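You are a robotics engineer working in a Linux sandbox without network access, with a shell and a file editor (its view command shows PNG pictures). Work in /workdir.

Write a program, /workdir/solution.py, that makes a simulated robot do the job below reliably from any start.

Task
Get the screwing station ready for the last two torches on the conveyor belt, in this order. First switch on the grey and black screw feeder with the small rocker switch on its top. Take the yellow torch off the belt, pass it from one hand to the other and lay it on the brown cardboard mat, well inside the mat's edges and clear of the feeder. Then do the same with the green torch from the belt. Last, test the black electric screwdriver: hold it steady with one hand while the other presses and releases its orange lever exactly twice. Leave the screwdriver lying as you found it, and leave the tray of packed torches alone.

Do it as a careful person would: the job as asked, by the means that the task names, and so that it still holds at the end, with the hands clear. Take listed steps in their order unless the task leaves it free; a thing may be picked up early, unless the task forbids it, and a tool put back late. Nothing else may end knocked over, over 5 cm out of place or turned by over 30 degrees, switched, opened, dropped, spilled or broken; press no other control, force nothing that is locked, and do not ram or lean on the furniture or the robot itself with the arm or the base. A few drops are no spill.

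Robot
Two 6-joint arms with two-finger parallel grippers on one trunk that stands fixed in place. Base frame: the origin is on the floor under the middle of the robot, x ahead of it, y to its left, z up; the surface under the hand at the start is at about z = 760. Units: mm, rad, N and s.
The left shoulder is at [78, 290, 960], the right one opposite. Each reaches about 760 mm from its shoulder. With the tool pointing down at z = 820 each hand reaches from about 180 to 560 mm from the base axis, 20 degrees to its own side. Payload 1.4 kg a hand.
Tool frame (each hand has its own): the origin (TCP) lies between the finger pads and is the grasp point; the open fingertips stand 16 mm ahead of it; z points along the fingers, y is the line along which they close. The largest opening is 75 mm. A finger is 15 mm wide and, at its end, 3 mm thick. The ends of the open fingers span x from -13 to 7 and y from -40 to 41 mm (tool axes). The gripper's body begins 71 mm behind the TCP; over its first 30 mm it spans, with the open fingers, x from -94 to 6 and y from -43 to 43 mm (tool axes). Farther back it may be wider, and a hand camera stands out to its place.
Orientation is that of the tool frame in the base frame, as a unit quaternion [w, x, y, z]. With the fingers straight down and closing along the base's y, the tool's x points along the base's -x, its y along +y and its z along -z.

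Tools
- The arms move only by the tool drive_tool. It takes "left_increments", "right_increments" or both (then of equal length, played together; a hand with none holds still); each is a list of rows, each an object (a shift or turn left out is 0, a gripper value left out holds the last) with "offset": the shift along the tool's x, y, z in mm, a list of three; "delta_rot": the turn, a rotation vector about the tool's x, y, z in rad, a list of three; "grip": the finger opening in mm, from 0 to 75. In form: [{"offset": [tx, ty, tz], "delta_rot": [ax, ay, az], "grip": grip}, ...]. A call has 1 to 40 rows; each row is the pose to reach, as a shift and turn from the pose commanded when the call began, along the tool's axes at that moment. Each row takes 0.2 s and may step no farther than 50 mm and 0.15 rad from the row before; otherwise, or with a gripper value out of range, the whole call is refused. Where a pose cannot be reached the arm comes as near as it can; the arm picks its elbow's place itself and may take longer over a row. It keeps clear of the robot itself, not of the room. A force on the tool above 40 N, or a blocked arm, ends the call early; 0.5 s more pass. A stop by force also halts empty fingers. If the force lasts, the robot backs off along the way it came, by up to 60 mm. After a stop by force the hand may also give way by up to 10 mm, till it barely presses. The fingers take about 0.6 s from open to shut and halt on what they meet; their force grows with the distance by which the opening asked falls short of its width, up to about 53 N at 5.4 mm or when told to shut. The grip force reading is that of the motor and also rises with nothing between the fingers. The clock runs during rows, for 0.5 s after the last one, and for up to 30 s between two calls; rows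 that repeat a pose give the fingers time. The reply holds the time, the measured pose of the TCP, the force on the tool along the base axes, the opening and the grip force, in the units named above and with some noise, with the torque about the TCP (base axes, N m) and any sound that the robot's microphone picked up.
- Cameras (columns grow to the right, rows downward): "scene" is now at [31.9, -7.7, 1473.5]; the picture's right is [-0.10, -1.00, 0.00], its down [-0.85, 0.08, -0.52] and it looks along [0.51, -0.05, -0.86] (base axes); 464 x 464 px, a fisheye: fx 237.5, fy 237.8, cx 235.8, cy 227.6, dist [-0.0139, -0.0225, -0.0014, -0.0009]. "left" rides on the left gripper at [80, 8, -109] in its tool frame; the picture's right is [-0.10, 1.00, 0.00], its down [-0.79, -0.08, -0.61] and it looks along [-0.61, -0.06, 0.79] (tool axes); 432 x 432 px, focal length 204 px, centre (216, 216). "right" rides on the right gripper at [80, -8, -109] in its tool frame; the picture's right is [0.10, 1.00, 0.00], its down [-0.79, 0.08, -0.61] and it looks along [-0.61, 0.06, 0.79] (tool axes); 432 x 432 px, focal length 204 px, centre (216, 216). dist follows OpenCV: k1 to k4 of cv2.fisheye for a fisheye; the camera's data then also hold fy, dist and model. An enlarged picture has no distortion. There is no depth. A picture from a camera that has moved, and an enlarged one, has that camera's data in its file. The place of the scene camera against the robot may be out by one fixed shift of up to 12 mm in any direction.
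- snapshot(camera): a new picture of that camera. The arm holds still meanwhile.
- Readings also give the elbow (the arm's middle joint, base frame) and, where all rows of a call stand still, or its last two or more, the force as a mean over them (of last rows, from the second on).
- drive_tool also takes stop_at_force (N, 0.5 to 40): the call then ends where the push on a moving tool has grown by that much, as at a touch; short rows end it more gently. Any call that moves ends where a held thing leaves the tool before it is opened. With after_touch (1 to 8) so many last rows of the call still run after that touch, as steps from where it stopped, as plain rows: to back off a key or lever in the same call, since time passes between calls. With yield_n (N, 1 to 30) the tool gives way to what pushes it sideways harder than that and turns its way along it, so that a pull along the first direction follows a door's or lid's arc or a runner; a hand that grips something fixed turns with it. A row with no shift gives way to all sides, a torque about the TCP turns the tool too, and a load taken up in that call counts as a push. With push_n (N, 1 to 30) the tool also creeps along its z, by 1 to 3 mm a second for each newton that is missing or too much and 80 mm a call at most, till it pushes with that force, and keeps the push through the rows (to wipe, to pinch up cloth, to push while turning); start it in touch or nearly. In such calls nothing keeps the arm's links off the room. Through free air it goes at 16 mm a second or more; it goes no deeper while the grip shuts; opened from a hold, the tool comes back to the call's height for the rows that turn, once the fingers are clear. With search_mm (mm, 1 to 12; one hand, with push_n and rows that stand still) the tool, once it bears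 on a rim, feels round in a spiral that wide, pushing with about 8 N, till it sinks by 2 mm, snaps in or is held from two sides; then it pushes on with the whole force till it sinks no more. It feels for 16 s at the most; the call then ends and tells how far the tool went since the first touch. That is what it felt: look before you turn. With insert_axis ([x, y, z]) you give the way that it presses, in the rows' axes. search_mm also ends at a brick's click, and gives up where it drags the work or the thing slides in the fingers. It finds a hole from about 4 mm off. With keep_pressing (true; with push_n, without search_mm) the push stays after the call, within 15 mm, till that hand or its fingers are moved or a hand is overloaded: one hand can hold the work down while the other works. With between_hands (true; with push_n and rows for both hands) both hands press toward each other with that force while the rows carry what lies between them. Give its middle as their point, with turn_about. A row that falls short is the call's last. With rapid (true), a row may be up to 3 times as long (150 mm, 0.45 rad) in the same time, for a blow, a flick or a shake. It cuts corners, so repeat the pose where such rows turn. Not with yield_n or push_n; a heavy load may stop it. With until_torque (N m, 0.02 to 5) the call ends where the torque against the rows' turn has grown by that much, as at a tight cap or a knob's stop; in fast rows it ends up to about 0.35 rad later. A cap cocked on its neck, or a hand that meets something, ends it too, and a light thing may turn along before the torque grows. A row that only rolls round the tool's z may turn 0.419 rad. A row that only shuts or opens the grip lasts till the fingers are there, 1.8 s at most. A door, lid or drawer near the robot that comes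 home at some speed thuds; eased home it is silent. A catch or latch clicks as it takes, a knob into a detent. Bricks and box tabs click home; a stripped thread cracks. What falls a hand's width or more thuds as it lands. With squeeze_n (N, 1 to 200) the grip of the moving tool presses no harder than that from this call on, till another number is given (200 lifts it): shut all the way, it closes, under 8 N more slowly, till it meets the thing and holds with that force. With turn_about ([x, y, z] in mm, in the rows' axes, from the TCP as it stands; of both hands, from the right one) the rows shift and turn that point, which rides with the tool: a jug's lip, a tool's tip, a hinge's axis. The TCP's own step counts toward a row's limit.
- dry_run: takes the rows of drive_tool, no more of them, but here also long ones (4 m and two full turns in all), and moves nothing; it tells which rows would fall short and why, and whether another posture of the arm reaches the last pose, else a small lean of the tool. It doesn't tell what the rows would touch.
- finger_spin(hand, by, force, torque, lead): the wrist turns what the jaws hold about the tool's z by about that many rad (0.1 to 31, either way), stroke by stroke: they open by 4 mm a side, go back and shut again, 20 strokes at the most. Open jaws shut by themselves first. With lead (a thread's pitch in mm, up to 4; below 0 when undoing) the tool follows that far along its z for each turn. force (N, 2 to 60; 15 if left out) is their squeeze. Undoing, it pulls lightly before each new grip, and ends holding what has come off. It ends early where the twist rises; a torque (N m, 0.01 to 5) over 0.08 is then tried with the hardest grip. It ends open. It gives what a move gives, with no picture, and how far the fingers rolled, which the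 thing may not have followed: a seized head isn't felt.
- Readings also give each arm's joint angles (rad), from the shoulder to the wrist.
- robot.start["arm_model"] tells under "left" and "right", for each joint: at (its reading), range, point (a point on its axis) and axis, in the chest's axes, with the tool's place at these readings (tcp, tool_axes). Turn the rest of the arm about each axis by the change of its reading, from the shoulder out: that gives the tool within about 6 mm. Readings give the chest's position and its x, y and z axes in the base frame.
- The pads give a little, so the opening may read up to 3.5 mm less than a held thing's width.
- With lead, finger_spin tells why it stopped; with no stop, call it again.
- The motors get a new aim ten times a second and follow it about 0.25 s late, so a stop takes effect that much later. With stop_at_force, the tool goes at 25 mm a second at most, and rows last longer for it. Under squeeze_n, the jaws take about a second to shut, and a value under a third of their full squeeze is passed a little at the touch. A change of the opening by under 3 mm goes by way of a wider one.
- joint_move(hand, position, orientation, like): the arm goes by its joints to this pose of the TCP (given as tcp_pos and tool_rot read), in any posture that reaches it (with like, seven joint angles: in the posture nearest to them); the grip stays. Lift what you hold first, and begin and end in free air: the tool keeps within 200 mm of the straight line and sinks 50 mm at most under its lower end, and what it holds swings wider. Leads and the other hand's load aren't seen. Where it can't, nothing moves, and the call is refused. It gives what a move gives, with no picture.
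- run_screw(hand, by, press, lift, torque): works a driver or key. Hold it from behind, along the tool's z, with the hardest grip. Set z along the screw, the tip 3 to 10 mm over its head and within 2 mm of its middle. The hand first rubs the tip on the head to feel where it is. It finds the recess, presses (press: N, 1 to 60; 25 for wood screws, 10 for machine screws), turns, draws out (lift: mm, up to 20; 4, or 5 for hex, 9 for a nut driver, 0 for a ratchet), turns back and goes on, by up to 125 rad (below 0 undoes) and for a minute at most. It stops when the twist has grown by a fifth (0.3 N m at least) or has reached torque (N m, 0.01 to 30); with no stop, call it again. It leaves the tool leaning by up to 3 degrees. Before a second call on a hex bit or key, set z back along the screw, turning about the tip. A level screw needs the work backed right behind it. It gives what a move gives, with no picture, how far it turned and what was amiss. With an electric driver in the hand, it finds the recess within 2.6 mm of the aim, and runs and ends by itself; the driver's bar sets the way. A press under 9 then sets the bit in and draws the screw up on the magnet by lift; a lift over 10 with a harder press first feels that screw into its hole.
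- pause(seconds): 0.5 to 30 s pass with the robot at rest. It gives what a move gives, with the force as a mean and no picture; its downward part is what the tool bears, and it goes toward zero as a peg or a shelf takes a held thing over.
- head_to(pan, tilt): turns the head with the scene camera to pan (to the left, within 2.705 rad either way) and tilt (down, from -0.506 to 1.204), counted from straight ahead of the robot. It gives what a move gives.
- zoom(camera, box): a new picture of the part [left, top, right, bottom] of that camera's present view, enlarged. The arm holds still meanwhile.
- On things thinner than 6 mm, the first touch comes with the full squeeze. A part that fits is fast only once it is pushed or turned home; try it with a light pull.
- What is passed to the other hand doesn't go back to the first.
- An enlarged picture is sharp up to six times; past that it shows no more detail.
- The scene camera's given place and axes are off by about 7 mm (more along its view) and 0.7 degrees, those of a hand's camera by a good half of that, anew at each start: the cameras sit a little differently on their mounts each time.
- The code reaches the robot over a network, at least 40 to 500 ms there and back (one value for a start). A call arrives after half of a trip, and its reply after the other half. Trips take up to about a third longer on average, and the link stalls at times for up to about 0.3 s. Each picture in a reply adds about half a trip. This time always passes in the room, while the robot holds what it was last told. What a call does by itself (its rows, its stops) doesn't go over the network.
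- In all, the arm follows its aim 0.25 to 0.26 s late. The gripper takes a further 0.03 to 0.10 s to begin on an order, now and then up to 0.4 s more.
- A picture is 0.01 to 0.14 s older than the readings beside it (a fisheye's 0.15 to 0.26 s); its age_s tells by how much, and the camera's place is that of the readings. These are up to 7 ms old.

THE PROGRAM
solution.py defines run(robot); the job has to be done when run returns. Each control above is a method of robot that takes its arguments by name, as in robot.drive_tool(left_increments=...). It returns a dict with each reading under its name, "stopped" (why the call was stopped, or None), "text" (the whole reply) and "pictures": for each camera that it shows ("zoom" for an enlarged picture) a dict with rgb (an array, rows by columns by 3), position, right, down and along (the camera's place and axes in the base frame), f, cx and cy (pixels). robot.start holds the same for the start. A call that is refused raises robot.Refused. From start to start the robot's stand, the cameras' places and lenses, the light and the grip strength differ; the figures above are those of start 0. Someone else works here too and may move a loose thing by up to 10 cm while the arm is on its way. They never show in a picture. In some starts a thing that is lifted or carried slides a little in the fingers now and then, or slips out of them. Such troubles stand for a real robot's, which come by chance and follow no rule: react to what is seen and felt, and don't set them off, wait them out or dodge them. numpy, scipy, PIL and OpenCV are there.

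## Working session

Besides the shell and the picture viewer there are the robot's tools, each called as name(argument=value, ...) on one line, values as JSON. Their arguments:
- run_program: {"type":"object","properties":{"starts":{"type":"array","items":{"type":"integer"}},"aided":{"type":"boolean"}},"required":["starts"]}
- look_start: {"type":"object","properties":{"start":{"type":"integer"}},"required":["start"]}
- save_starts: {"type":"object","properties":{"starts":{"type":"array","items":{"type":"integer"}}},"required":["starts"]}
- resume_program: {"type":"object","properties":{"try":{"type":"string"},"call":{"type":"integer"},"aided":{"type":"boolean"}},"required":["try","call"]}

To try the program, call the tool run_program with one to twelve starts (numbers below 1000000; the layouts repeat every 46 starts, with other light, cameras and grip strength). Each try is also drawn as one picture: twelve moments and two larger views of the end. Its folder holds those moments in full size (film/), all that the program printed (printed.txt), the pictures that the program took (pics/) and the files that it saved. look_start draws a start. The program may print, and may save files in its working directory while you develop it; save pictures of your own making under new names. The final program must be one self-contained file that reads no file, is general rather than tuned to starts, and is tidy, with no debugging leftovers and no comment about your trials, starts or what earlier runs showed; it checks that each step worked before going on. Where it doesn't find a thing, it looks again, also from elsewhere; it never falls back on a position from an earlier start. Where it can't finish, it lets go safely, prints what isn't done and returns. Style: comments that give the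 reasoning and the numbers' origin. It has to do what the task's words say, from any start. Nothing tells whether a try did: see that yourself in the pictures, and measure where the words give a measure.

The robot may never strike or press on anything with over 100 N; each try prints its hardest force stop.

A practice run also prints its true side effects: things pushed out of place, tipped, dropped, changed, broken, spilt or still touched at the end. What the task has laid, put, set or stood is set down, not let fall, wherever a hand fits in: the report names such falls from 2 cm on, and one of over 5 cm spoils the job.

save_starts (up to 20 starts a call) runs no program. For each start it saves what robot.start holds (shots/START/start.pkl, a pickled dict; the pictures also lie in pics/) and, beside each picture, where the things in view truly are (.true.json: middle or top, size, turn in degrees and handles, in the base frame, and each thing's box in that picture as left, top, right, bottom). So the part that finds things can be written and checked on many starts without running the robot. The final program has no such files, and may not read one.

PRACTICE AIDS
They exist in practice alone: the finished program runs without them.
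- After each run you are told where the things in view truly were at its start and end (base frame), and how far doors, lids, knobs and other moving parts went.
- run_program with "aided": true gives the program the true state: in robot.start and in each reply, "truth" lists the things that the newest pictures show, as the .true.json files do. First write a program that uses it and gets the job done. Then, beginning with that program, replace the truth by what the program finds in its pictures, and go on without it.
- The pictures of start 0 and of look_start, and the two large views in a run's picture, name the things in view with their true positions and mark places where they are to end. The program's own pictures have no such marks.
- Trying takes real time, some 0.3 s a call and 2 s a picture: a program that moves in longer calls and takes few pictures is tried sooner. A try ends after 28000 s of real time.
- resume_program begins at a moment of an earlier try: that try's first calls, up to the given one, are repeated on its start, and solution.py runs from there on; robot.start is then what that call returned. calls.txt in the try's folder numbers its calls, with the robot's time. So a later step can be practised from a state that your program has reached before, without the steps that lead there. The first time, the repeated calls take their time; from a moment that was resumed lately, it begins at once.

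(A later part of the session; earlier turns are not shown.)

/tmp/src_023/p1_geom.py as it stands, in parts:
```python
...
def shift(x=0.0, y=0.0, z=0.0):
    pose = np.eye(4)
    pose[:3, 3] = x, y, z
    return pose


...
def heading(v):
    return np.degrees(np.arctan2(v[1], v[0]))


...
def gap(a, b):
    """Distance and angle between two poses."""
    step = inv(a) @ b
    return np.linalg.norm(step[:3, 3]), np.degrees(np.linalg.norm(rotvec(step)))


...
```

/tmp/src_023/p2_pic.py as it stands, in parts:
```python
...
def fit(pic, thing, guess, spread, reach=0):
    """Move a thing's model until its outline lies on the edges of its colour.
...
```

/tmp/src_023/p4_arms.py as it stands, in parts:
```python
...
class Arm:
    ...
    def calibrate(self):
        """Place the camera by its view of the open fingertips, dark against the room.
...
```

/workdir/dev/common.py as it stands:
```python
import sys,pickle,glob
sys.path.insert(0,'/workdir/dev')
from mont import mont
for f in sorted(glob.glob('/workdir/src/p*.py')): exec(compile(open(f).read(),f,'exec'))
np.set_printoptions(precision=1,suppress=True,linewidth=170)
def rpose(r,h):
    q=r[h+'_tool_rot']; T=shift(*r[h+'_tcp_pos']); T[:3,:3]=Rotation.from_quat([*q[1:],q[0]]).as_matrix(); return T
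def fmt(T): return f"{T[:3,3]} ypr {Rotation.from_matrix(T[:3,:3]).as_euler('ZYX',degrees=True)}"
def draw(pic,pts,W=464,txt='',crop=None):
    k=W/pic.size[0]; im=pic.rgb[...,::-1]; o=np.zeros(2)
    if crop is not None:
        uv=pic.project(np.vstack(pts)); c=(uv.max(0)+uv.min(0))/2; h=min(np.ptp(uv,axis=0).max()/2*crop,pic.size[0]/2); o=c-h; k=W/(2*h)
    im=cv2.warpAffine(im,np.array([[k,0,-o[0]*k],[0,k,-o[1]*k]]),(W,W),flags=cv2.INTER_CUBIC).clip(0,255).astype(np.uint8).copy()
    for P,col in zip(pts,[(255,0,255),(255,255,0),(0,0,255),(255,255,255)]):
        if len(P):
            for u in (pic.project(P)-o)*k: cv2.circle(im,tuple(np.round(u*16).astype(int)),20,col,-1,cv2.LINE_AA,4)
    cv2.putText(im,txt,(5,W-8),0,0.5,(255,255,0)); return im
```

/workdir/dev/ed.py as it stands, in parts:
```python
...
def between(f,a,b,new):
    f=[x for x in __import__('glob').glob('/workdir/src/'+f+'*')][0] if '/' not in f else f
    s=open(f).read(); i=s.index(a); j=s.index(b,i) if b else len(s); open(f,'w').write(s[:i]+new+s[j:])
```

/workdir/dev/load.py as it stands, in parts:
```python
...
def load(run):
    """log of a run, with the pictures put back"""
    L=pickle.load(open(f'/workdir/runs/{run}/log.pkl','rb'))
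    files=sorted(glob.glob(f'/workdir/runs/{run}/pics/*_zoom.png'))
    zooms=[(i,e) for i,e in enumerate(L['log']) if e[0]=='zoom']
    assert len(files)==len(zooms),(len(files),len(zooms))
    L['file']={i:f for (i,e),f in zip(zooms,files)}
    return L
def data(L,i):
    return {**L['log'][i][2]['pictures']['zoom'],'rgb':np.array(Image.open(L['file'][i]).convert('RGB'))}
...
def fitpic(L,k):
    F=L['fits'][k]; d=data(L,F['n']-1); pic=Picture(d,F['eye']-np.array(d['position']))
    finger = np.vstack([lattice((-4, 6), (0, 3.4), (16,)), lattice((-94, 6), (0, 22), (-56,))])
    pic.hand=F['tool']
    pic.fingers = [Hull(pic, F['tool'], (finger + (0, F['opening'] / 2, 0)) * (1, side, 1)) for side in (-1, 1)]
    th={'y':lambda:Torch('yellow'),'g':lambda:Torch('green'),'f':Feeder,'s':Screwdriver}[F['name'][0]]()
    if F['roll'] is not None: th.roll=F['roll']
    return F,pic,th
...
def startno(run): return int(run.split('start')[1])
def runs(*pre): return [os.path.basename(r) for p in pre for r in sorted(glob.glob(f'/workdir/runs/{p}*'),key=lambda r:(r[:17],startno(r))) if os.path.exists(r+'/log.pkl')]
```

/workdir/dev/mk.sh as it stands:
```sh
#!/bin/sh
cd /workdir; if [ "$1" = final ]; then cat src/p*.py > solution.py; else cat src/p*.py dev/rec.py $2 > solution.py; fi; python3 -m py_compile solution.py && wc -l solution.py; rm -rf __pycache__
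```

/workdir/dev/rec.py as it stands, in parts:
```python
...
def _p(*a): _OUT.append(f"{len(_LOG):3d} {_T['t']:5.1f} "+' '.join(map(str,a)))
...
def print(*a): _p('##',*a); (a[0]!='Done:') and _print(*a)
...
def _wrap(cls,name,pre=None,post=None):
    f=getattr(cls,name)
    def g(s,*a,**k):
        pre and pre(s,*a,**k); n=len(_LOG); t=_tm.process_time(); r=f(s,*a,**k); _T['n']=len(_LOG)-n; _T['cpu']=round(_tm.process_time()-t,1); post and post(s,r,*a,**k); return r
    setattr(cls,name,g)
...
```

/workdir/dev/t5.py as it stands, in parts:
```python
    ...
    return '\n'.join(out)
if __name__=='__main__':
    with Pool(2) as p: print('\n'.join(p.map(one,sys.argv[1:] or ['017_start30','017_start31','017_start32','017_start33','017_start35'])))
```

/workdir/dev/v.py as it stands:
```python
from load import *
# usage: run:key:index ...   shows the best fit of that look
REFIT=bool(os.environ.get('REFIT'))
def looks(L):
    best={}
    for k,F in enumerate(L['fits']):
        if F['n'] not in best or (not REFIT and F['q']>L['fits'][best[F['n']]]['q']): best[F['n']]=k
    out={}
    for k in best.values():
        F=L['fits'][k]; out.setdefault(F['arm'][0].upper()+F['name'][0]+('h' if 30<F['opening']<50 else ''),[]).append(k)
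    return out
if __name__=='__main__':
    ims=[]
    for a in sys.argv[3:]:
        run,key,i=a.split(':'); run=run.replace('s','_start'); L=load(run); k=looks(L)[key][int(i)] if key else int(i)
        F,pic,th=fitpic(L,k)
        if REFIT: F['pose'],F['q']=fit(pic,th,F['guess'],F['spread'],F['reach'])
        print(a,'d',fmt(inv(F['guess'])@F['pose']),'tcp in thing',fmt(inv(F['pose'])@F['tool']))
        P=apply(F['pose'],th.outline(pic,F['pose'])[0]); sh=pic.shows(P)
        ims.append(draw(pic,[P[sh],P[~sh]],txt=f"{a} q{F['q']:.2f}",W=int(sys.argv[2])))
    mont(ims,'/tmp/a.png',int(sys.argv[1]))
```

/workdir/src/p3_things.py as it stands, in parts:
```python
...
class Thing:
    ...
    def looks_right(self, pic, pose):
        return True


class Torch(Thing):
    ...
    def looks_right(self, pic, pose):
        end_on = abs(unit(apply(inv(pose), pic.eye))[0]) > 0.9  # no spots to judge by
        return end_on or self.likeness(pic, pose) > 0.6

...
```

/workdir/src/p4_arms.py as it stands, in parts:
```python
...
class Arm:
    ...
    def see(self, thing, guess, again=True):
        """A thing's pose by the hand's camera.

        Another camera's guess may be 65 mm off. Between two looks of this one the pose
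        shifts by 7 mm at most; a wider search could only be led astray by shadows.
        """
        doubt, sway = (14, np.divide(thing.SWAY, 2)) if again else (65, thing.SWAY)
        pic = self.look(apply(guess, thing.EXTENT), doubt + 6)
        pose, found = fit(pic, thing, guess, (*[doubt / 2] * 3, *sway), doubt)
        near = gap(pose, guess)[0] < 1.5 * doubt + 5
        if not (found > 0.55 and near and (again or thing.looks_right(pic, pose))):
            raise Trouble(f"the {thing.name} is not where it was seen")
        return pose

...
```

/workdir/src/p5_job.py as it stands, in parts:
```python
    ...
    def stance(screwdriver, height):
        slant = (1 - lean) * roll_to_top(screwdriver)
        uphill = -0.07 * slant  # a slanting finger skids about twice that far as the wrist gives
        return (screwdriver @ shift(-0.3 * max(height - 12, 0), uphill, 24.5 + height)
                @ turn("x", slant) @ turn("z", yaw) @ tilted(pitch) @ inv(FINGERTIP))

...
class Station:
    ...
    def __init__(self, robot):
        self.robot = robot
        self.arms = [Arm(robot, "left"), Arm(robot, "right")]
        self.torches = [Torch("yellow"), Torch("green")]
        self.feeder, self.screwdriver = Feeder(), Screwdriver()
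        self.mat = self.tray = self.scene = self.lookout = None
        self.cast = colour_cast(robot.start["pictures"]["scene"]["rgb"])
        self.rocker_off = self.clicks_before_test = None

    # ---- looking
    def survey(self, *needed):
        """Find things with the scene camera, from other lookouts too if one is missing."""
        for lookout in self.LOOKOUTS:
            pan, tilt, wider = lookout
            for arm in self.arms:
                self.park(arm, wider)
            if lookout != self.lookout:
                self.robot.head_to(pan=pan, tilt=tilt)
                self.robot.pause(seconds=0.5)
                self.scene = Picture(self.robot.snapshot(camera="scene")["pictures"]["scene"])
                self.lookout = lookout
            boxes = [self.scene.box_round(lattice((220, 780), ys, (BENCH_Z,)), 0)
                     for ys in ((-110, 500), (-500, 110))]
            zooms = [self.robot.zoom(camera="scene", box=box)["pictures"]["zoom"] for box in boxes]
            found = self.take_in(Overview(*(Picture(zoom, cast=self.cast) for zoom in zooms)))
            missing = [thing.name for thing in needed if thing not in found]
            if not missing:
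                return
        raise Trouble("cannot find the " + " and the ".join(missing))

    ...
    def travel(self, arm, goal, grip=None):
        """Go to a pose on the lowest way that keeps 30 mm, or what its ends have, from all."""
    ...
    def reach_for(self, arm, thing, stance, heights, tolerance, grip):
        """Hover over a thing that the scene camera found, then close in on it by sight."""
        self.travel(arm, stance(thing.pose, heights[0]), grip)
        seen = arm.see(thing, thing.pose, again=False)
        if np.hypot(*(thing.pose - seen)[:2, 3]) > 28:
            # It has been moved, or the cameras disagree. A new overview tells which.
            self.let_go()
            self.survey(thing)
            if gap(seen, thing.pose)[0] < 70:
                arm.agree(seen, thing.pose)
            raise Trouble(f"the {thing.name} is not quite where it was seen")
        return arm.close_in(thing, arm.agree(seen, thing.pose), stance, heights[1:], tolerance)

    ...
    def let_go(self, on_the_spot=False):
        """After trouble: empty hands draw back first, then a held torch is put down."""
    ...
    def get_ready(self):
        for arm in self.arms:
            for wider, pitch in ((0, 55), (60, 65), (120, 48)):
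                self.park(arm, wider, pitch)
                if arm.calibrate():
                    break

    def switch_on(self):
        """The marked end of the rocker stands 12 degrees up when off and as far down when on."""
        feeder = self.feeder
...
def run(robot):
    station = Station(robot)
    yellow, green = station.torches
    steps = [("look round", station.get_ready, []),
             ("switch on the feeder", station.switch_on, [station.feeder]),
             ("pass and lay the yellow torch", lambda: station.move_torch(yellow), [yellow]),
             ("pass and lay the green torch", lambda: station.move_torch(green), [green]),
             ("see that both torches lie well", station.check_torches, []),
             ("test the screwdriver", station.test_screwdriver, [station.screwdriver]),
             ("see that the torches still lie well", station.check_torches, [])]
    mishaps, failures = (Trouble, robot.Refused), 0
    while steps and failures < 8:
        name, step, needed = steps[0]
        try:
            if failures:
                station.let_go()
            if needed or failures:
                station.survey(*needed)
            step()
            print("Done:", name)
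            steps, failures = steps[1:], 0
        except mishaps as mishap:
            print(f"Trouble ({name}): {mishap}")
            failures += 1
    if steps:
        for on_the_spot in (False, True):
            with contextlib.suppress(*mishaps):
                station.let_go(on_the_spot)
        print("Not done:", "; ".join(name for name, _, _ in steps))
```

run_program(starts=[3,0])

```text
start 3: the program ran to its end; ended at 351 s after 253 calls; force stops 0; side effects: belt torch was dropped, not set down; unscrewed torch was let fall 5 cm into its place; unscrewed torch was let fall 7 cm into its place; picture: runs/024_start3/film.png
truly, at the start (base frame, mm): feeder power switch middle [571.0, -157.0, 904.0], turned to -12.0 degrees (shut -12.0, open 12.0); unscrewed torch middle [653.0, 100.0, 782.0], turned -90.0 degrees; taped cardboard mat top [435.0, 120.0, 762.0], turned -90.0 degrees; unscrewed torch middle [654.0, 220.0, 782.0], turned -90.0 degrees; electric screwdriver middle [376.0, -193.0, 782.0], turned -165.0 degrees; screwdriver lever middle [364.0, -196.0, 799.0], turned to -0.0 degrees (shut 0.0, open 4.0); screwdriver bit middle [343.0, -65.0, 781.0], turned to -0.0 degrees (shut 0.0, open 360.0); torch plug slider middle [350.0, 303.0, 861.0], slid to 0.0 (shut 0.0, open 16.0); screw feeder middle [508.0, -108.0, 832.0], turned -94.0 degrees; screwed torch middle [413.0, 308.0, 853.0], turned 92.0 degrees; torch switch middle [436.0, 304.0, 873.0], slid to -0.0 (shut 0.0, open 5.0); screw box middle [469.0, -293.0, 790.0], turned -88.0 degrees; screwed torch middle [379.0, 352.0, 824.0], turned -63.0 degrees; screwed torch middle [425.0, 327.0, 791.0], turned -88.0 degrees; screwed torch middle [377.0, 381.0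, 788.0], turned -88.0 degrees; screwed torch middle [413.0, 404.0, 834.0], turned 86.0 degrees
truly, at the end (base frame, mm): feeder power switch middle [571.0, -157.0, 904.0], turned to 12.0 degrees (shut -12.0, open 12.0); unscrewed torch middle [458.0, 82.0, 785.0], turned 118.0 degrees; taped cardboard mat top [435.0, 120.0, 762.0], turned -90.0 degrees; unscrewed torch middle [380.0, 135.0, 785.0], turned 134.0 degrees; electric screwdriver middle [377.0, -193.0, 782.0], turned -165.0 degrees; screwdriver lever middle [364.0, -196.0, 799.0], turned to -0.0 degrees (shut 0.0, open 4.0); torch switch middle [436.0, 304.0, 873.0], slid to -0.0 (shut 0.0, open 5.0); screwed torch middle [413.0, 308.0, 853.0], turned 92.0 degrees; torch plug slider middle [350.0, 303.0, 861.0], slid to 0.0 (shut 0.0, open 16.0); screwed torch middle [413.0, 404.0, 834.0], turned 86.0 degrees; screwed torch middle [379.0, 352.0, 824.0], turned -63.0 degrees; screwed torch middle [376.0, 444.0, 826.0], turned -61.0 degrees; screwed torch middle [425.0, 327.0, 791.0], turned -88.0 degrees; screwed torch middle [377.0, 381.0, 788.0], turned -88.0 degrees; feeder plug middle [559.0, -420.0, 845.0], turned -90.0 degrees; screwed torch middle [360.0, 496.0, 835.0], turned 105.0 degrees
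truly, parts that move: feeder power switch turns from -12 (shut) to 12 (open) degrees: -12 at the start, -12 to 12 on the way, 12 at the end; screwdriver lever turns from 0 (shut) to 4 (open) degrees: -0 at the start, -0 to 3.6 on the way, -0 at the end; screwdriver bit turns from 0 (shut) to 360 (open) degrees: -0 at the start, -0 to 41649.7 on the way, 41649.7 at the end; torch plug slider slides from 0 (shut) to 16 (open) mm: 0 at the start, 0 to 0 on the way, 0 at the end; torch switch slides from 0 (shut) to 5 (open) mm: -0 at the start, -0 to -0 on the way, -0 at the end; direction switch slides from 0 (shut) to 6 (open) mm: 0 at the start, 0 to 0 on the way, 0 at the end
emulate {'yellow': 'after', 'green': 'after'}
Trouble (pass and lay the yellow torch): emulated slip
Trouble (pass and lay the green torch): emulated slip
Trouble (pass and lay the green torch): the right hand could not reach

start 0: the program ran to its end; ended at 233 s after 147 calls; force stops 0; side effects: none; picture: runs/024_start0/film.png
truly, at the start (base frame, mm): feeder power switch middle [521.0, -107.0, 904.0], turned to -12.0 degrees (shut -12.0, open 12.0); unscrewed torch middle [603.0, 150.0, 782.0], turned -90.0 degrees; taped cardboard mat top [385.0, 170.0, 762.0], turned -90.0 degrees; unscrewed torch middle [604.0, 270.0, 782.0], turned -90.0 degrees; electric screwdriver middle [326.0, -143.0, 782.0], turned -165.0 degrees; screwdriver lever middle [314.0, -146.0, 799.0], turned to -0.0 degrees (shut 0.0, open 4.0); screwdriver cord middle [267.0, -501.0, 766.0]; spare bit middle [327.0, -375.0, 766.0], turned 173.0 degrees; bit box middle [340.0, -375.0, 771.0], turned -94.0 degrees; spare bit middle [340.0, -375.0, 766.0], turned 176.0 degrees; torch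 plug slider middle [300.0, 353.0, 861.0], slid to 0.0 (shut 0.0, open 16.0); spare bit middle [353.0, -375.0, 766.0], turned 179.0 degrees; count slip middle [370.0, -480.0, 761.0], its own corners [[323.0, -436.0, 760.0], [313.0, -509.0, 760.0], [417.0, -524.0, 760.0], [427.0, -451.0, 760.0]], 100% lying open; torch switch middle [386.0, 354.0, 873.0], slid to -0.0 (shut 0.0, open 5.0); screwed torch middle [363.0, 358.0, 853.0], turned 92.0 degrees; screwdriver bit middle [293.0, -15.0, 781.0], turned to -0.0 degrees (shut 0.0, open 360.0)
truly, at the end (base frame, mm): feeder power switch middle [521.0, -107.0, 904.0], turned to 12.0 degrees (shut -12.0, open 12.0); unscrewed torch middle [603.0, 150.0, 782.0], turned -90.0 degrees; taped cardboard mat top [385.0, 170.0, 762.0], turned -90.0 degrees; unscrewed torch middle [604.0, 270.0, 782.0], turned -90.0 degrees; electric screwdriver middle [326.0, -143.0, 782.0], turned -165.0 degrees; screwdriver lever middle [314.0, -146.0, 799.0], turned to -0.0 degrees (shut 0.0, open 4.0); torch switch middle [386.0, 354.0, 873.0], slid to -0.0 (shut 0.0, open 5.0); screwed torch middle [363.0, 358.0, 853.0], turned 92.0 degrees; feeder plug middle [509.0, -370.0, 845.0], turned -90.0 degrees; torch plug slider middle [300.0, 353.0, 861.0], slid to 0.0 (shut 0.0, open 16.0); screwed torch middle [363.0, 454.0, 834.0], turned 86.0 degrees; screwed torch middle [329.0, 402.0, 824.0], turned -63.0 degrees; screwed torch middle [326.0, 494.0, 826.0], turned -61.0 degrees; screw box middle [419.0, -243.0, 790.0], turned -88.0 degrees; screwed torch middle [327.0, 431.0, 788.0], turned -88.0 degrees; bit box middle [340.0, -375.0, 771.0], turned -94.0 degrees
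truly, parts that move: feeder power switch turns from -12 (shut) to 12 (open) degrees: -12 at the start, -12 to 12 on the way, 12 at the end; screwdriver lever turns from 0 (shut) to 4 (open) degrees: -0 at the start, -0 to -0 on the way, -0 at the end; torch plug slider slides from 0 (shut) to 16 (open) mm: 0 at the start, 0 to 0 on the way, 0 at the end; torch switch slides from 0 (shut) to 5 (open) mm: -0 at the start, -0 to -0 on the way, -0 at the end; screwdriver bit turns from 0 (shut) to 360 (open) degrees: -0 at the start, -0 to -0 on the way, -0 at the end; direction switch slides from 0 (shut) to 6 (open) mm: 0 at the start, 0 to 0 on the way, 0 at the end
emulate {'yellow': 'after', 'green': 'after'}
Trouble (pass and lay the yellow torch): the yellow torch is not where it was seen
Trouble (pass and lay the yellow torch): the yellow torch is not where it was seen
Trouble (pass and lay the yellow torch): the yellow torch is not where it was seen
Trouble (pass and lay the yellow torch): the yellow torch is not where it was seen
Trouble (pass and lay the yellow torch): the yellow torch is not where it was seen
Trouble (pass and lay the yellow torch): the yellow torch is not where it was seen
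Trouble (pass and lay the yellow torch): the yellow torch is not where it was seen
Trouble (pass and lay the yellow torch): the yellow torch is not where it was seen
Not done: pass and lay the yellow torch; pass and lay the green torch; see that both torches lie well; test the screwdriver; see that the torches still lie well
```

```bash
cd /workdir && grep -v settle runs/024_start0/dbg.txt | sed -n 12,30p | cut -c1-200; grep -v settle runs/024_start3/dbg.txt | grep -E "fit .* l (yel|gre)|TEXT|Trouble|plan_|DROP" | cut -c1-260; python3 dev/v.py 3 420 024s0:Ly:0 024s0:Ly:1 024s3:Ly:0
```

```text
 41  46.5 TEXT ['heard: click']
 46  52.6 press True contact z 931.6 943.3/1 942.7/2 938.8/1 937.6/-1 937.0/1 933.7/1 931.1/2 930.9/3 930.8/2 930.0/3 928.7/3 928.6/6 942.1/-2 945.3/-2 953.3/0 952.0/2
 47  52.6   fit 6 r feeder q 1.00  [ 517.3 -106.9  915. ][-1.3 -0.7 11.9] d [-0.2 -2.2 -0.4][-0.2 -0.7 11.9]
 48  55.0 offset left [ 23.6 -12.4   0. ]
 48  55.0 ## Done: switch on the feeder
 52  59.1 survey 1.8 feeder [ 537.2 -118.9] -4 r0 screwd [ 338.6 -146.2] 106 r-44 yellow [627.6 145. ] 0 r-5 green  [628.7 268.6] 2 r-5
 52  59.1 plan_grip ('left', (-62, 22, 44))
 52  59.1 plan_pass 2.7 left (18, 180, 41) [365.6 113.  868.1][-104.2   13.4   13.8] mid [399.  166.8]
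 54  67.3   fit 7 l yellow q 0.92 like 0.90 [599.3 155.8 775.3][1.9 0.5 0.5] d [-5.2 -0.9 -7. ][2.1 3.6 5.8]
 54  67.3 offset left [ 28.4 -10.8   0. ]
 56  70.2   fit 8 l yellow q 0.92 like 1.00 [601.1 154.1 776.3][ 2.3 -0.   1.5] d [ 1.8 -1.7  1. ][ 0.4 -0.5  1. ]
 59  73.9   fit 9 l yellow q 0.42 like 1.00 [601.3 153.6 776.6][2.7 0.  0.5] d [ 0.2 -0.5  0.3][ 0.4  0.1 -1.1]
 59  73.9 ## Trouble (pass and lay the yellow torch): the yellow torch is not where it was seen
 64  81.1 survey 1.8 feeder [ 537. -119.] -4 r0 screwd [ 338.6 -146.1] 106 r-44 yellow [627.8 144.9] 0 r-6 green  [628.7 268.6] 2 r-5
 64  81.1 plan_grip ('left', (-62, 22, 44))
 64  81.1 plan_pass 2.8 left (18, 180, 41) [368.5 164.1 905.5][-83.9   5.1  10.3] mid [399.  166.8]
 66  89.5   fit 10 l yellow q 0.85 like 0.90 [596.1 155.2 776.8][2.6 0.9 3. ] d [-3.7  0.1 -5.6][2.6 3.8 9.4]
 66  89.5 offset left [ 31.7 -10.3   0. ]
 68  92.3   fit 11 l yellow q 0.92 like 1.00 [600.3 154.3 777.7][ 2.4 -0.1  1.8] d [ 4.2 -1.   1. ][-0.1 -0.9 -1.2]
 23  25.7 TEXT ['heard: click']
 34  37.1 plan_grip ('left', (-62, 22, 44))
 34  37.1 plan_pass 2.8 left (18, 180, 41) [407.3 123.9 874.5][-99.5  14.1   7.7] mid [447.4 123.3]
 36  45.1   fit 4 l yellow q 0.94 like 0.90 [649.8  89.5 799.2][ 0.5 -3.9  3.7] d [ -3.8 -12.6  16.6][ 0.8 -0.8  5.5]
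 38  47.3   fit 5 l yellow q 0.93 like 1.00 [650.9  89.5 795.6][ 0.6 -4.4  0. ] d [ 0.8 -0.3 -3.7][ 0.1 -0.4 -3.7]
 42  51.4   fit 6 l yellow q 0.65 like 1.00 [654.   94.8 793.8][ 0.3 -5.4 -1.1] d [ 3.   5.2 -2. ][-0.2 -1.1 -1.1]
 47  55.5   fit 7 l yellow q 0.70 like 1.00 [656.5  96.7 794.7][ 0.2 -6.  -1.6] d [2.5 1.9 0.7][-0.1 -0.6 -0.5]
 51  60.1   fit 8 l yellow q 1.00 like 1.00 [641.7 122.8 826. ][19.3 -2.6 -1.1] d [-1.7 -2.2  1.1][-1.9  0.6 -0.3]
 53  68.5   fit 9 l yellow q 1.00 like 1.00 [384.4 108.7 874.8][-99.6  14.9   7.6] d [1.  1.1 0.6][-0.  -0.2  0. ]
 69  90.5 plan_spot 1.6 ('[455.1  94.3 783. ][-165.   -3.    0.]', 'room 72')
 70  95.2 DROP after [442.6  96.2 835.3][-151.2   -0.4   -0.6]
 72  99.1 ## Trouble (pass and lay the yellow torch): emulated slip
 77 106.7 plan_grip ('right', (np.float64(0.0), np.float64(180.0), np.float64(35.0)))
 88 124.2 plan_spot 1.5 ('[469.8  84.2 783. ][-150.   -3.    0.]', 'room 61')
111 154.0 plan_grip ('left', (-62, 22, 44))
111 154.0 plan_pass 2.7 left (18, 180, 41) [393.1  32.5 876.5][-106.4    0.1    2.4] mid [447.4 123.3]
113 161.6   fit 19 l green  q 0.92 like 1.00 [652.1 214.6 798.5][ 0.9 -3.5 -0.7] d [ 1.8  3.6 16.4][-0.8 -0.1  3.5]
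115 163.8   fit 20 l green  q 0.95 like 1.00 [653.4 217.3 795.7][ 0.8 -4.8  0.5] d [ 1.1  2.7 -2.8][-0.1 -1.3  1.2]
117 165.9   fit 21 l green  q 0.69 like 1.00 [654.1 218.7 793.7][ 0.5 -5.3 -0.3] d [ 0.6  1.4 -2. ][-0.3 -0.6 -0.9]
121 170.5   fit 22 l green  q 0.97 like 1.00 [641.  240.2 826.3][21.2 -2.5  0.8] d [ 0.7 -0.9 -0.1][-0.6  0.3  0.7]
124 180.8   fit 23 l green  q 1.00 like 1.00 [372.5  22.8 876.5][-105.9    1.     2.9] d [1.9 0.8 0.3][ 0.2 -0.3  0.6]
140 202.7 plan_spot 0.5 ('[431.8 181.2 783. ][-165.   -3.    0.]', 'room 40')
141 205.8 DROP after [411.1 127.5 861.4][-142.4   -2.5   -0.9]
143 209.2 ## Trouble (pass and lay the green torch): emulated slip
148 216.9 plan_grip ('right', (np.float64(-62.0), np.float64(180.0), np.float64(35.0)))
167 241.4 TEXT ["right hand out of reach, approached as far as the arm can: row 3 (row 3: the arm can't take that pose from this posture; short by 8.0 mm and 0.0 rad)"]
167 241.4 ## Trouble (pass and lay the green torch): the right hand could not reach
168 242.5 plan_spot 0.5 ('[404.6 144.2 783. ][-135.   -3.    0.]', 'room 16')
227 315.7 TEXT ['heard: click']
242 331.8 TEXT ['heard: click']
024s0:Ly:0 d [-5.2 -0.9 -7. ] ypr [2.1 3.6 5.8] tcp in thing [-100.7    2.1  106.5] ypr [-153.1   45.  -170. ]
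024s0:Ly:1 d [ 1.8 -1.7  1. ] ypr [ 0.4 -0.5  1. ] tcp in thing [-81.4  -4.9  50.1] ypr [-157.1   43.2 -178.2]
024s3:Ly:0 d [ -3.8 -12.6  16.6] ypr [ 0.8 -0.8  5.5] tcp in thing [-93.8   9.1  88.8] ypr [-154.3   41.3 -173. ]
```

View /tmp/a.png

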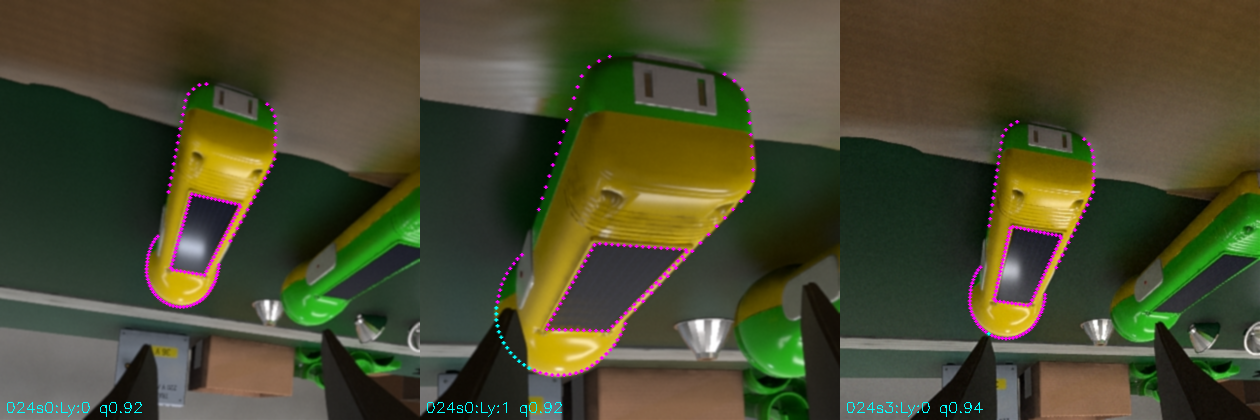

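```bash
cd /workdir && python3 dev/v.py 3 420 024s0::9 024s3::6 024s3::21 023s40:Ly:2 023s45:Ly:2 023s42:Ly:2; grep -h "fit .* l [yg]" runs/023*/dbg.txt | sed -E 's/.* q (\S+).*/\1/' | sort | head -20 | tr '\n' ' '; sed -n 1,14p runs/024_start0/dbg.txt | cut -c1-170
```

```text
024s0::9 d [ 0.2 -0.5  0.3] ypr [ 0.4  0.1 -1.1] tcp in thing [-60.9   0.9   1.1] ypr [-159.1   44.5  178.9]
024s3::6 d [ 3.   5.2 -2. ] ypr [-0.2 -1.1 -1.1] tcp in thing [-64.7  -5.1   3.1] ypr [-158.4   44.   178.4]
024s3::21 d [ 0.6  1.4 -2. ] ypr [-0.3 -0.6 -0.9] tcp in thing [-61.   -2.9   5.2] ypr [-158.6   43.7  179. ]
023s40:Ly:2 d [-1.2  2.8 -1.6] ypr [-0.1 -0.9  0.1] tcp in thing [-60.3  -2.9   3.5] ypr [-179.7   43.3 -179.8]
023s45:Ly:2 d [ 5.   2.6 -0.3] ypr [ 0.3 -1.   0.2] tcp in thing [-67.2  -1.8   2.7] ypr [-179.8   43.5 -179.4]
023s42:Ly:2 d [ 2.  -1.7 -1. ] ypr [-0.  -1.   0.1] tcp in thing [-65.3   2.5   1.2] ypr [-179.7   43.  -179.8]
0.75 0.89 0.89 0.90 0.90 0.91 0.91 0.92 0.92 0.92 0.93 0.93 0.93 0.93 0.93 0.93 0.93 0.93 0.94 0.94   2   3.0 calib left True [-6.9 -1.1 11. ]
  4   6.0 calib right True [-8.4 -3.   6.5]
  4   6.0 ## Done: look round
  9   8.7 survey 1.5 feeder [ 538. -118.] -4 r0 screwd [ 338.3 -146.3] 106 r-43 yellow [627.7 145. ] 0 r-5 green  [628.6 268.5] 2 r-6
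 11  14.0   fit 0 r feeder q 1.00  [ 514.4 -105.6  920.1][ -2.3  -1.3 -13.4] d [-24.3  10.8  12.1][  1.5  -1.3 -13.4]
 11  14.0 offset right [ 23.6 -12.4   0. ]
 12  15.9   settle r 1 err [ 0.4 -1.4 -3.2] lag [-0.6 -0.9 -1.4] F [3.2 0.5 0.7]
 13  15.9   fit 1 r feeder q 1.00  [ 516.8 -103.9  916.9][ -1.9  -1.5 -12.4] d [ 2.2  2.5 -2.7][ 0.3 -0.3  1. ]
 15  18.7   settle r 2 err [0.4 1.  1.5] lag [-2.4  1.4  3.9] F [-3.9 -1.7  0.3]
 16  18.7   fit 2 r feeder q 1.00  [ 517.6 -105.6  915.3][ -1.7  -1.3 -12.3] d [ 0.8 -1.3 -2. ][0.2 0.2 0.1]
 20  23.4   settle r 4 err [1.4 0.2 5.9] lag [-1.   2.1  0.4] F [-4.7 -1.3 -1.5]
 21  23.4   fit 3 r feeder q 1.00  [ 518.2 -106.7  915.7][ -1.4  -1.3 -11.9] d [ 0.7 -1.1  0.1][ 0.3 -0.   0.4]
 25  28.2   settle r 4 err [ 1.2 -1.   3.2] lag [-0.5 -1.5 -0.4] F [-3.5 -2.  -1.1]
 26  28.2   fit 4 r feeder q 1.00  [ 518.1 -105.8  915.6][ -1.4  -1.4 -12. ] d [-0.2  0.9  0.1][ 0.  -0.1 -0.1]
```

View /tmp/a.png

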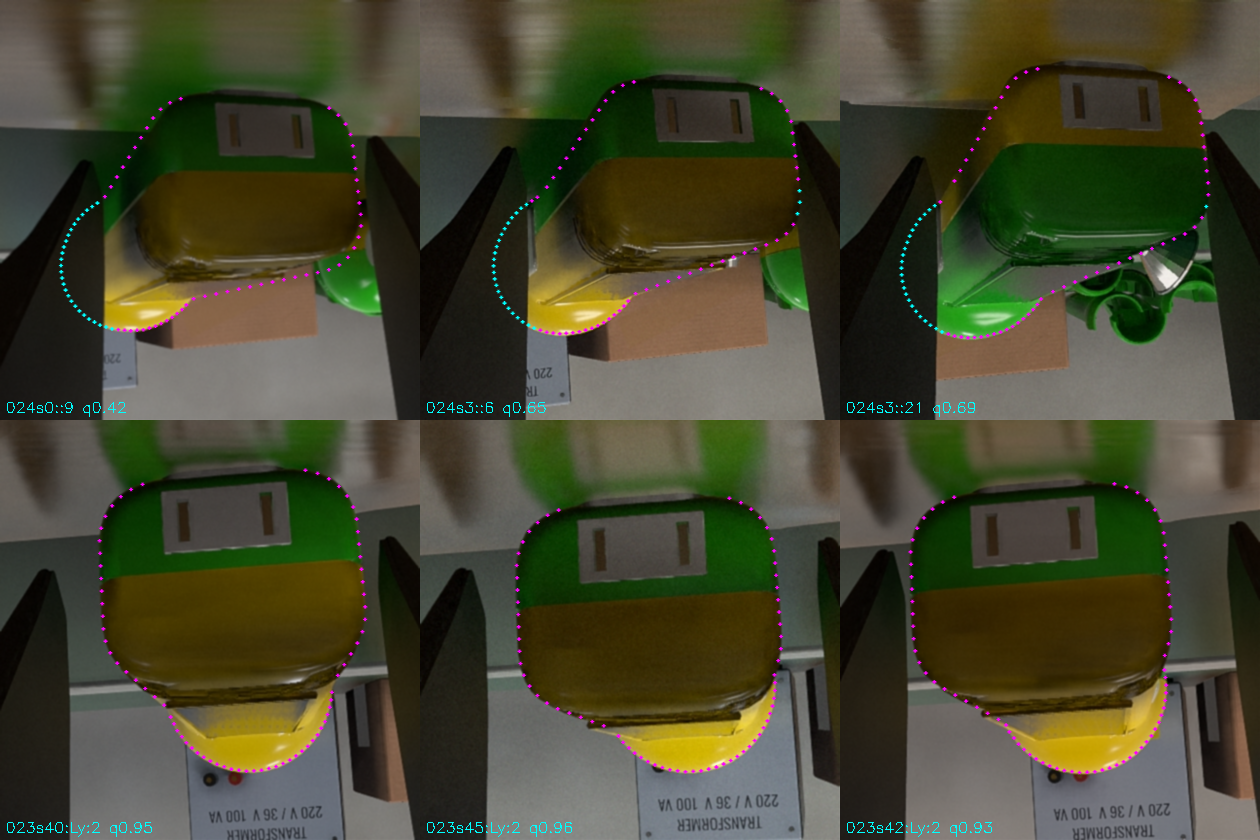

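```bash
cd /workdir && cat > dev/q3.py <<'EOF'
# what do repeat looks score when the thing has in fact been moved?
from load import *
from multiprocessing import Pool
def one(run):
    L=load(run); rng=np.random.default_rng(startno(run)); out=[]
    for k,F in enumerate(L['fits']):
        if F['reach']!=14: continue
        F,pic,th=fitpic(L,k)
        for _ in range(2):
            a=rng.uniform(0,2*np.pi); d=rng.uniform(25,100)
            if rng.random()<.3: a=np.radians(heading(F['pose'][:3,0]))+np.pi*rng.integers(2)+rng.normal()*.05
            g=shift(d*np.cos(a),d*np.sin(a))@F['pose']
            try: p,q=fit(pic,th,g,F['spread'],14)
            except Exception as e: out.append((run,k,F['name'],'EXC',repr(e))); continue
            out.append((run,k,F['arm'][0]+F['name'][0],round(q,2),round(gap(p,g)[0]),round(gap(p,F['pose'])[0]),round(d)))
    return out
if __name__=='__main__':
    with Pool(2) as p: R=sum(p.map(one,runs('023')),[])
    print(len(R),[r for r in R if r[3]=='EXC'])
    R=[r for r in R if r[3]!='EXC']
    W=[r for r in R if r[5]>10]
    print('wrong',len(W),'accepted old',sum(r[3]>.55 and r[4]<26 for r in W),'extra new',sum(.35<r[3]<=.55 and r[4]<6 for r in W))
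    for r in W:
        if (r[3]>.55 and r[4]<26) or (r[3]>.35 and r[4]<6): print(r)
EOF
time python3 dev/q3.py
```

```text
388 []
wrong 362 accepted old 37 extra new 6
('023_start36', 12, 'ry', np.float64(0.57), 12, 23, 35)
('023_start36', 17, 'lg', np.float64(0.57), 18, 45, 57)
('023_start36', 33, 'rs', np.float64(0.59), 7, 63, 69)
('023_start36', 34, 'rs', np.float64(0.77), 22, 35, 50)
('023_start36', 35, 'rs', np.float64(0.74), 19, 42, 57)
('023_start37', 12, 'ry', np.float64(0.47), 4, 31, 33)
('023_start37', 17, 'lg', np.float64(0.59), 12, 36, 46)
('023_start37', 34, 'rs', np.float64(0.72), 4, 38, 38)
('023_start37', 35, 'rs', np.float64(0.72), 25, 34, 43)
('023_start38', 7, 'ly', np.float64(0.59), 19, 55, 65)
('023_start38', 8, 'ly', np.float64(0.59), 5, 25, 29)
('023_start38', 12, 'ry', np.float64(0.37), 3, 39, 39)
('023_start38', 17, 'lg', np.float64(0.57), 7, 56, 63)
('023_start38', 22, 'rg', np.float64(0.64), 22, 13, 35)
('023_start38', 33, 'rs', np.float64(0.36), 2, 75, 76)
('023_start39', 6, 'ly', np.float64(0.47), 4, 50, 52)
('023_start39', 29, 'rs', np.float64(0.67), 3, 38, 39)
('023_start39', 30, 'rs', np.float64(0.67), 1, 37, 38)
('023_start40', 6, 'ly', np.float64(0.56), 14, 40, 50)
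('023_start40', 32, 'rs', np.float64(0.7), 10, 37, 47)
('023_start41', 7, 'ly', np.float64(0.6), 15, 36, 50)
('023_start41', 16, 'lg', np.float64(0.37), 4, 85, 86)
('023_start41', 17, 'lg', np.float64(0.63), 10, 61, 66)
('023_start41', 21, 'rg', np.float64(0.56), 19, 11, 30)
('023_start41', 31, 'rs', np.float64(0.62), 7, 52, 56)
('023_start42', 12, 'ry', np.float64(0.59), 13, 77, 76)
('023_start42', 18, 'lg', np.float64(0.69), 8, 37, 43)
('023_start42', 33, 'rs', np.float64(0.62), 4, 56, 56)
('023_start42', 33, 'rs', np.float64(0.78), 8, 28, 36)
('023_start43', 34, 'rs', np.float64(0.71), 12, 46, 57)
('023_start44', 18, 'lg', np.float64(0.74), 7, 65, 70)
('023_start44', 18, 'lg', np.float64(0.5), 4, 70, 71)
('023_start44', 32, 'rs', np.float64(0.74), 12, 44, 49)
('023_start44', 34, 'rs', np.float64(0.65), 5, 38, 39)
('023_start44', 36, 'rs', np.float64(0.69), 17, 26, 34)
('023_start45', 6, 'ly', np.float64(0.57), 10, 27, 37)
('023_start45', 7, 'ly', np.float64(0.62), 17, 21, 28)
('023_start45', 8, 'ly', np.float64(0.71), 10, 67, 77)
('023_start45', 19, 'lg', np.float64(0.64), 4, 41, 43)
('023_start45', 32, 'rs', np.float64(0.62), 10, 62, 68)
('023_start45', 33, 'rs', np.float64(0.61), 6, 59, 63)
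('023_start45', 34, 'rs', np.float64(0.78), 20, 27, 40)
('023_start45', 35, 'rs', np.float64(0.72), 6, 35, 36)
real	0m9.850s
user	0m15.941s
sys	0m0.305s
```

```bash
cd /workdir && python3 - <<'EOF'
import sys; sys.path.insert(0,'dev'); from ed import *
sub('p4','''        near = gap(pose, guess)[0] < 1.5 * doubt + 5
        if not (found > 0.55 and near and (again or thing.looks_right(pic, pose))):
''','''        moved = gap(pose, guess)[0]
        enough = 0.35 if again and moved < 5 else 0.55  # from close by, glare hides edges
        if found < enough or moved > 1.5 * doubt + 5 or not (again or thing.looks_right(pic, pose)):
''')
sub('p5','''        for lookout in self.LOOKOUTS:
''','''        first = self.setbacks // 2 % len(self.LOOKOUTS)
        for lookout in self.LOOKOUTS[first:] + self.LOOKOUTS[:first]:
''')
sub('p5','''        self.rocker_off = self.clicks_before_test = None
''','''        self.rocker_off = None  # the rocker's tilt as it was found
        self.clicks_before_test = None
        self.setbacks = 0  # how often the present step has gone wrong
''')
sub('p5','''        self.travel(arm, stance(thing.pose, heights[0]), grip)
''','''        hover = heights[0] * (1, 1.2, 0.8)[self.setbacks % 3]  # another view, other glare
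        self.travel(arm, stance(thing.pose, hover), grip)
''')
between('p5','''    mishaps, failures = (Trouble''','''    if steps:
        for on_the''','''    mishaps = (Trouble, robot.Refused)
    while steps and station.setbacks < 8:
        name, step, needed = steps[0]
        try:
            if station.setbacks:
                station.let_go()
            if needed or station.setbacks:
                station.survey(*needed)
            step()
            print("Done:", name)
            steps, station.setbacks = steps[1:], 0
        except mishaps as mishap:
            print(f"Trouble ({name}): {mishap}")
            station.setbacks += 1
''')
sub('p5','''                if arm.calibrate():
                    break
''','''                if arm.calibrate():
                    break
            else:
                print(f"The {arm.name} fingertips don't show; that camera's stated place must do.")
''')
EOF
cat > dev/replay.py <<'EOF'
# replay recorded runs through the present sources; tells where the commands first differ
from load import *
from multiprocessing import Pool
import io,contextlib
class Diff(BaseException): pass
def flat(x):
    if isinstance(x,dict): return [v for k in sorted(x) for v in [k,*flat(x[k])]]
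    if isinstance(x,(list,tuple)): return [v for e in x for v in flat(e)]
    return [x]
def one(run):
    L=load(run); S={'i':0,'worst':0}
    class R:
        Refused=KeyError; start=L['start']
        def __getattr__(s,n):
            def call(**k):
                i=S['i']; m,k0,r=L['log'][i]; a,b=flat(k),flat(k0)
                if m!=n or len(a)!=len(b): raise Diff(f'call {i}: {n} {len(a)} vs {m} {len(b)}')
                d=max([abs(x-y) for x,y in zip(a,b) if not isinstance(x,str)],default=0)
                if d>1e-3: S.setdefault('first',i)
                S['worst']=max(S['worst'],d); S['i']+=1; r=dict(r)
                if n=='zoom': r['pictures']={'zoom':data(L,i)}
                if n=='snapshot': r['pictures']={'scene':{**r['pictures']['scene'],'rgb':np.zeros((464,464,3))}}
                return r
            return call
    try:
        with contextlib.redirect_stdout(io.StringIO()): run_(R())
        res='same'
    except Diff as e: res=str(e)
    return f"{run} {res} {S['i']}/{len(L['log'])} first {S.get('first')} worst {S['worst']:.3f}"
run_=run
if __name__=='__main__':
    with Pool(2) as p: print('\n'.join(p.map(one,runs(*sys.argv[1:]))))
EOF
time python3 dev/replay.py 023_start3
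cat > dev/x_b.py <<'EOF'
# other lookouts and hover heights all the way
def _sb(s,*a,**k):
    s._keep=s.setbacks; s.setbacks+= 2+2*(int(abs(sum(s.robot.start['left_tcp_pos']))*10)%2); _p('SETBACKS',s.setbacks)
def _sb2(s,r,*a,**k): s.setbacks=0
_wrap(Station,'survey',_sb,_sb2); _wrap(Station,'reach_for',_sb,_sb2)
EOF
python3 - <<'EOF'
import pickle
for s in range(100,106): print(s,int(abs(sum(pickle.load(open(f'/workdir/shots/{s}/start.pkl','rb'))['left_tcp_pos']))*10)%2, end='; ')
EOF
sh dev/mk.sh dev dev/x_b.py
```

```text
023_start36 call 154: drive_tool 17 vs zoom 7 154/202 first 149 worst 2.565
023_start37 call 202: drive_tool 73 vs drive_tool 65 202/206 first 146 worst 2.542
023_start38 same 194/194 first 139 worst 9.057
023_start39 call 145: drive_tool 17 vs zoom 7 145/189 first 140 worst 2.796
100 1; 101 1; 102 0; 103 1; 104 0; 105 1; 1396 solution.py
real	0m36.375s
user	1m9.280s
sys	0m1.046s
```

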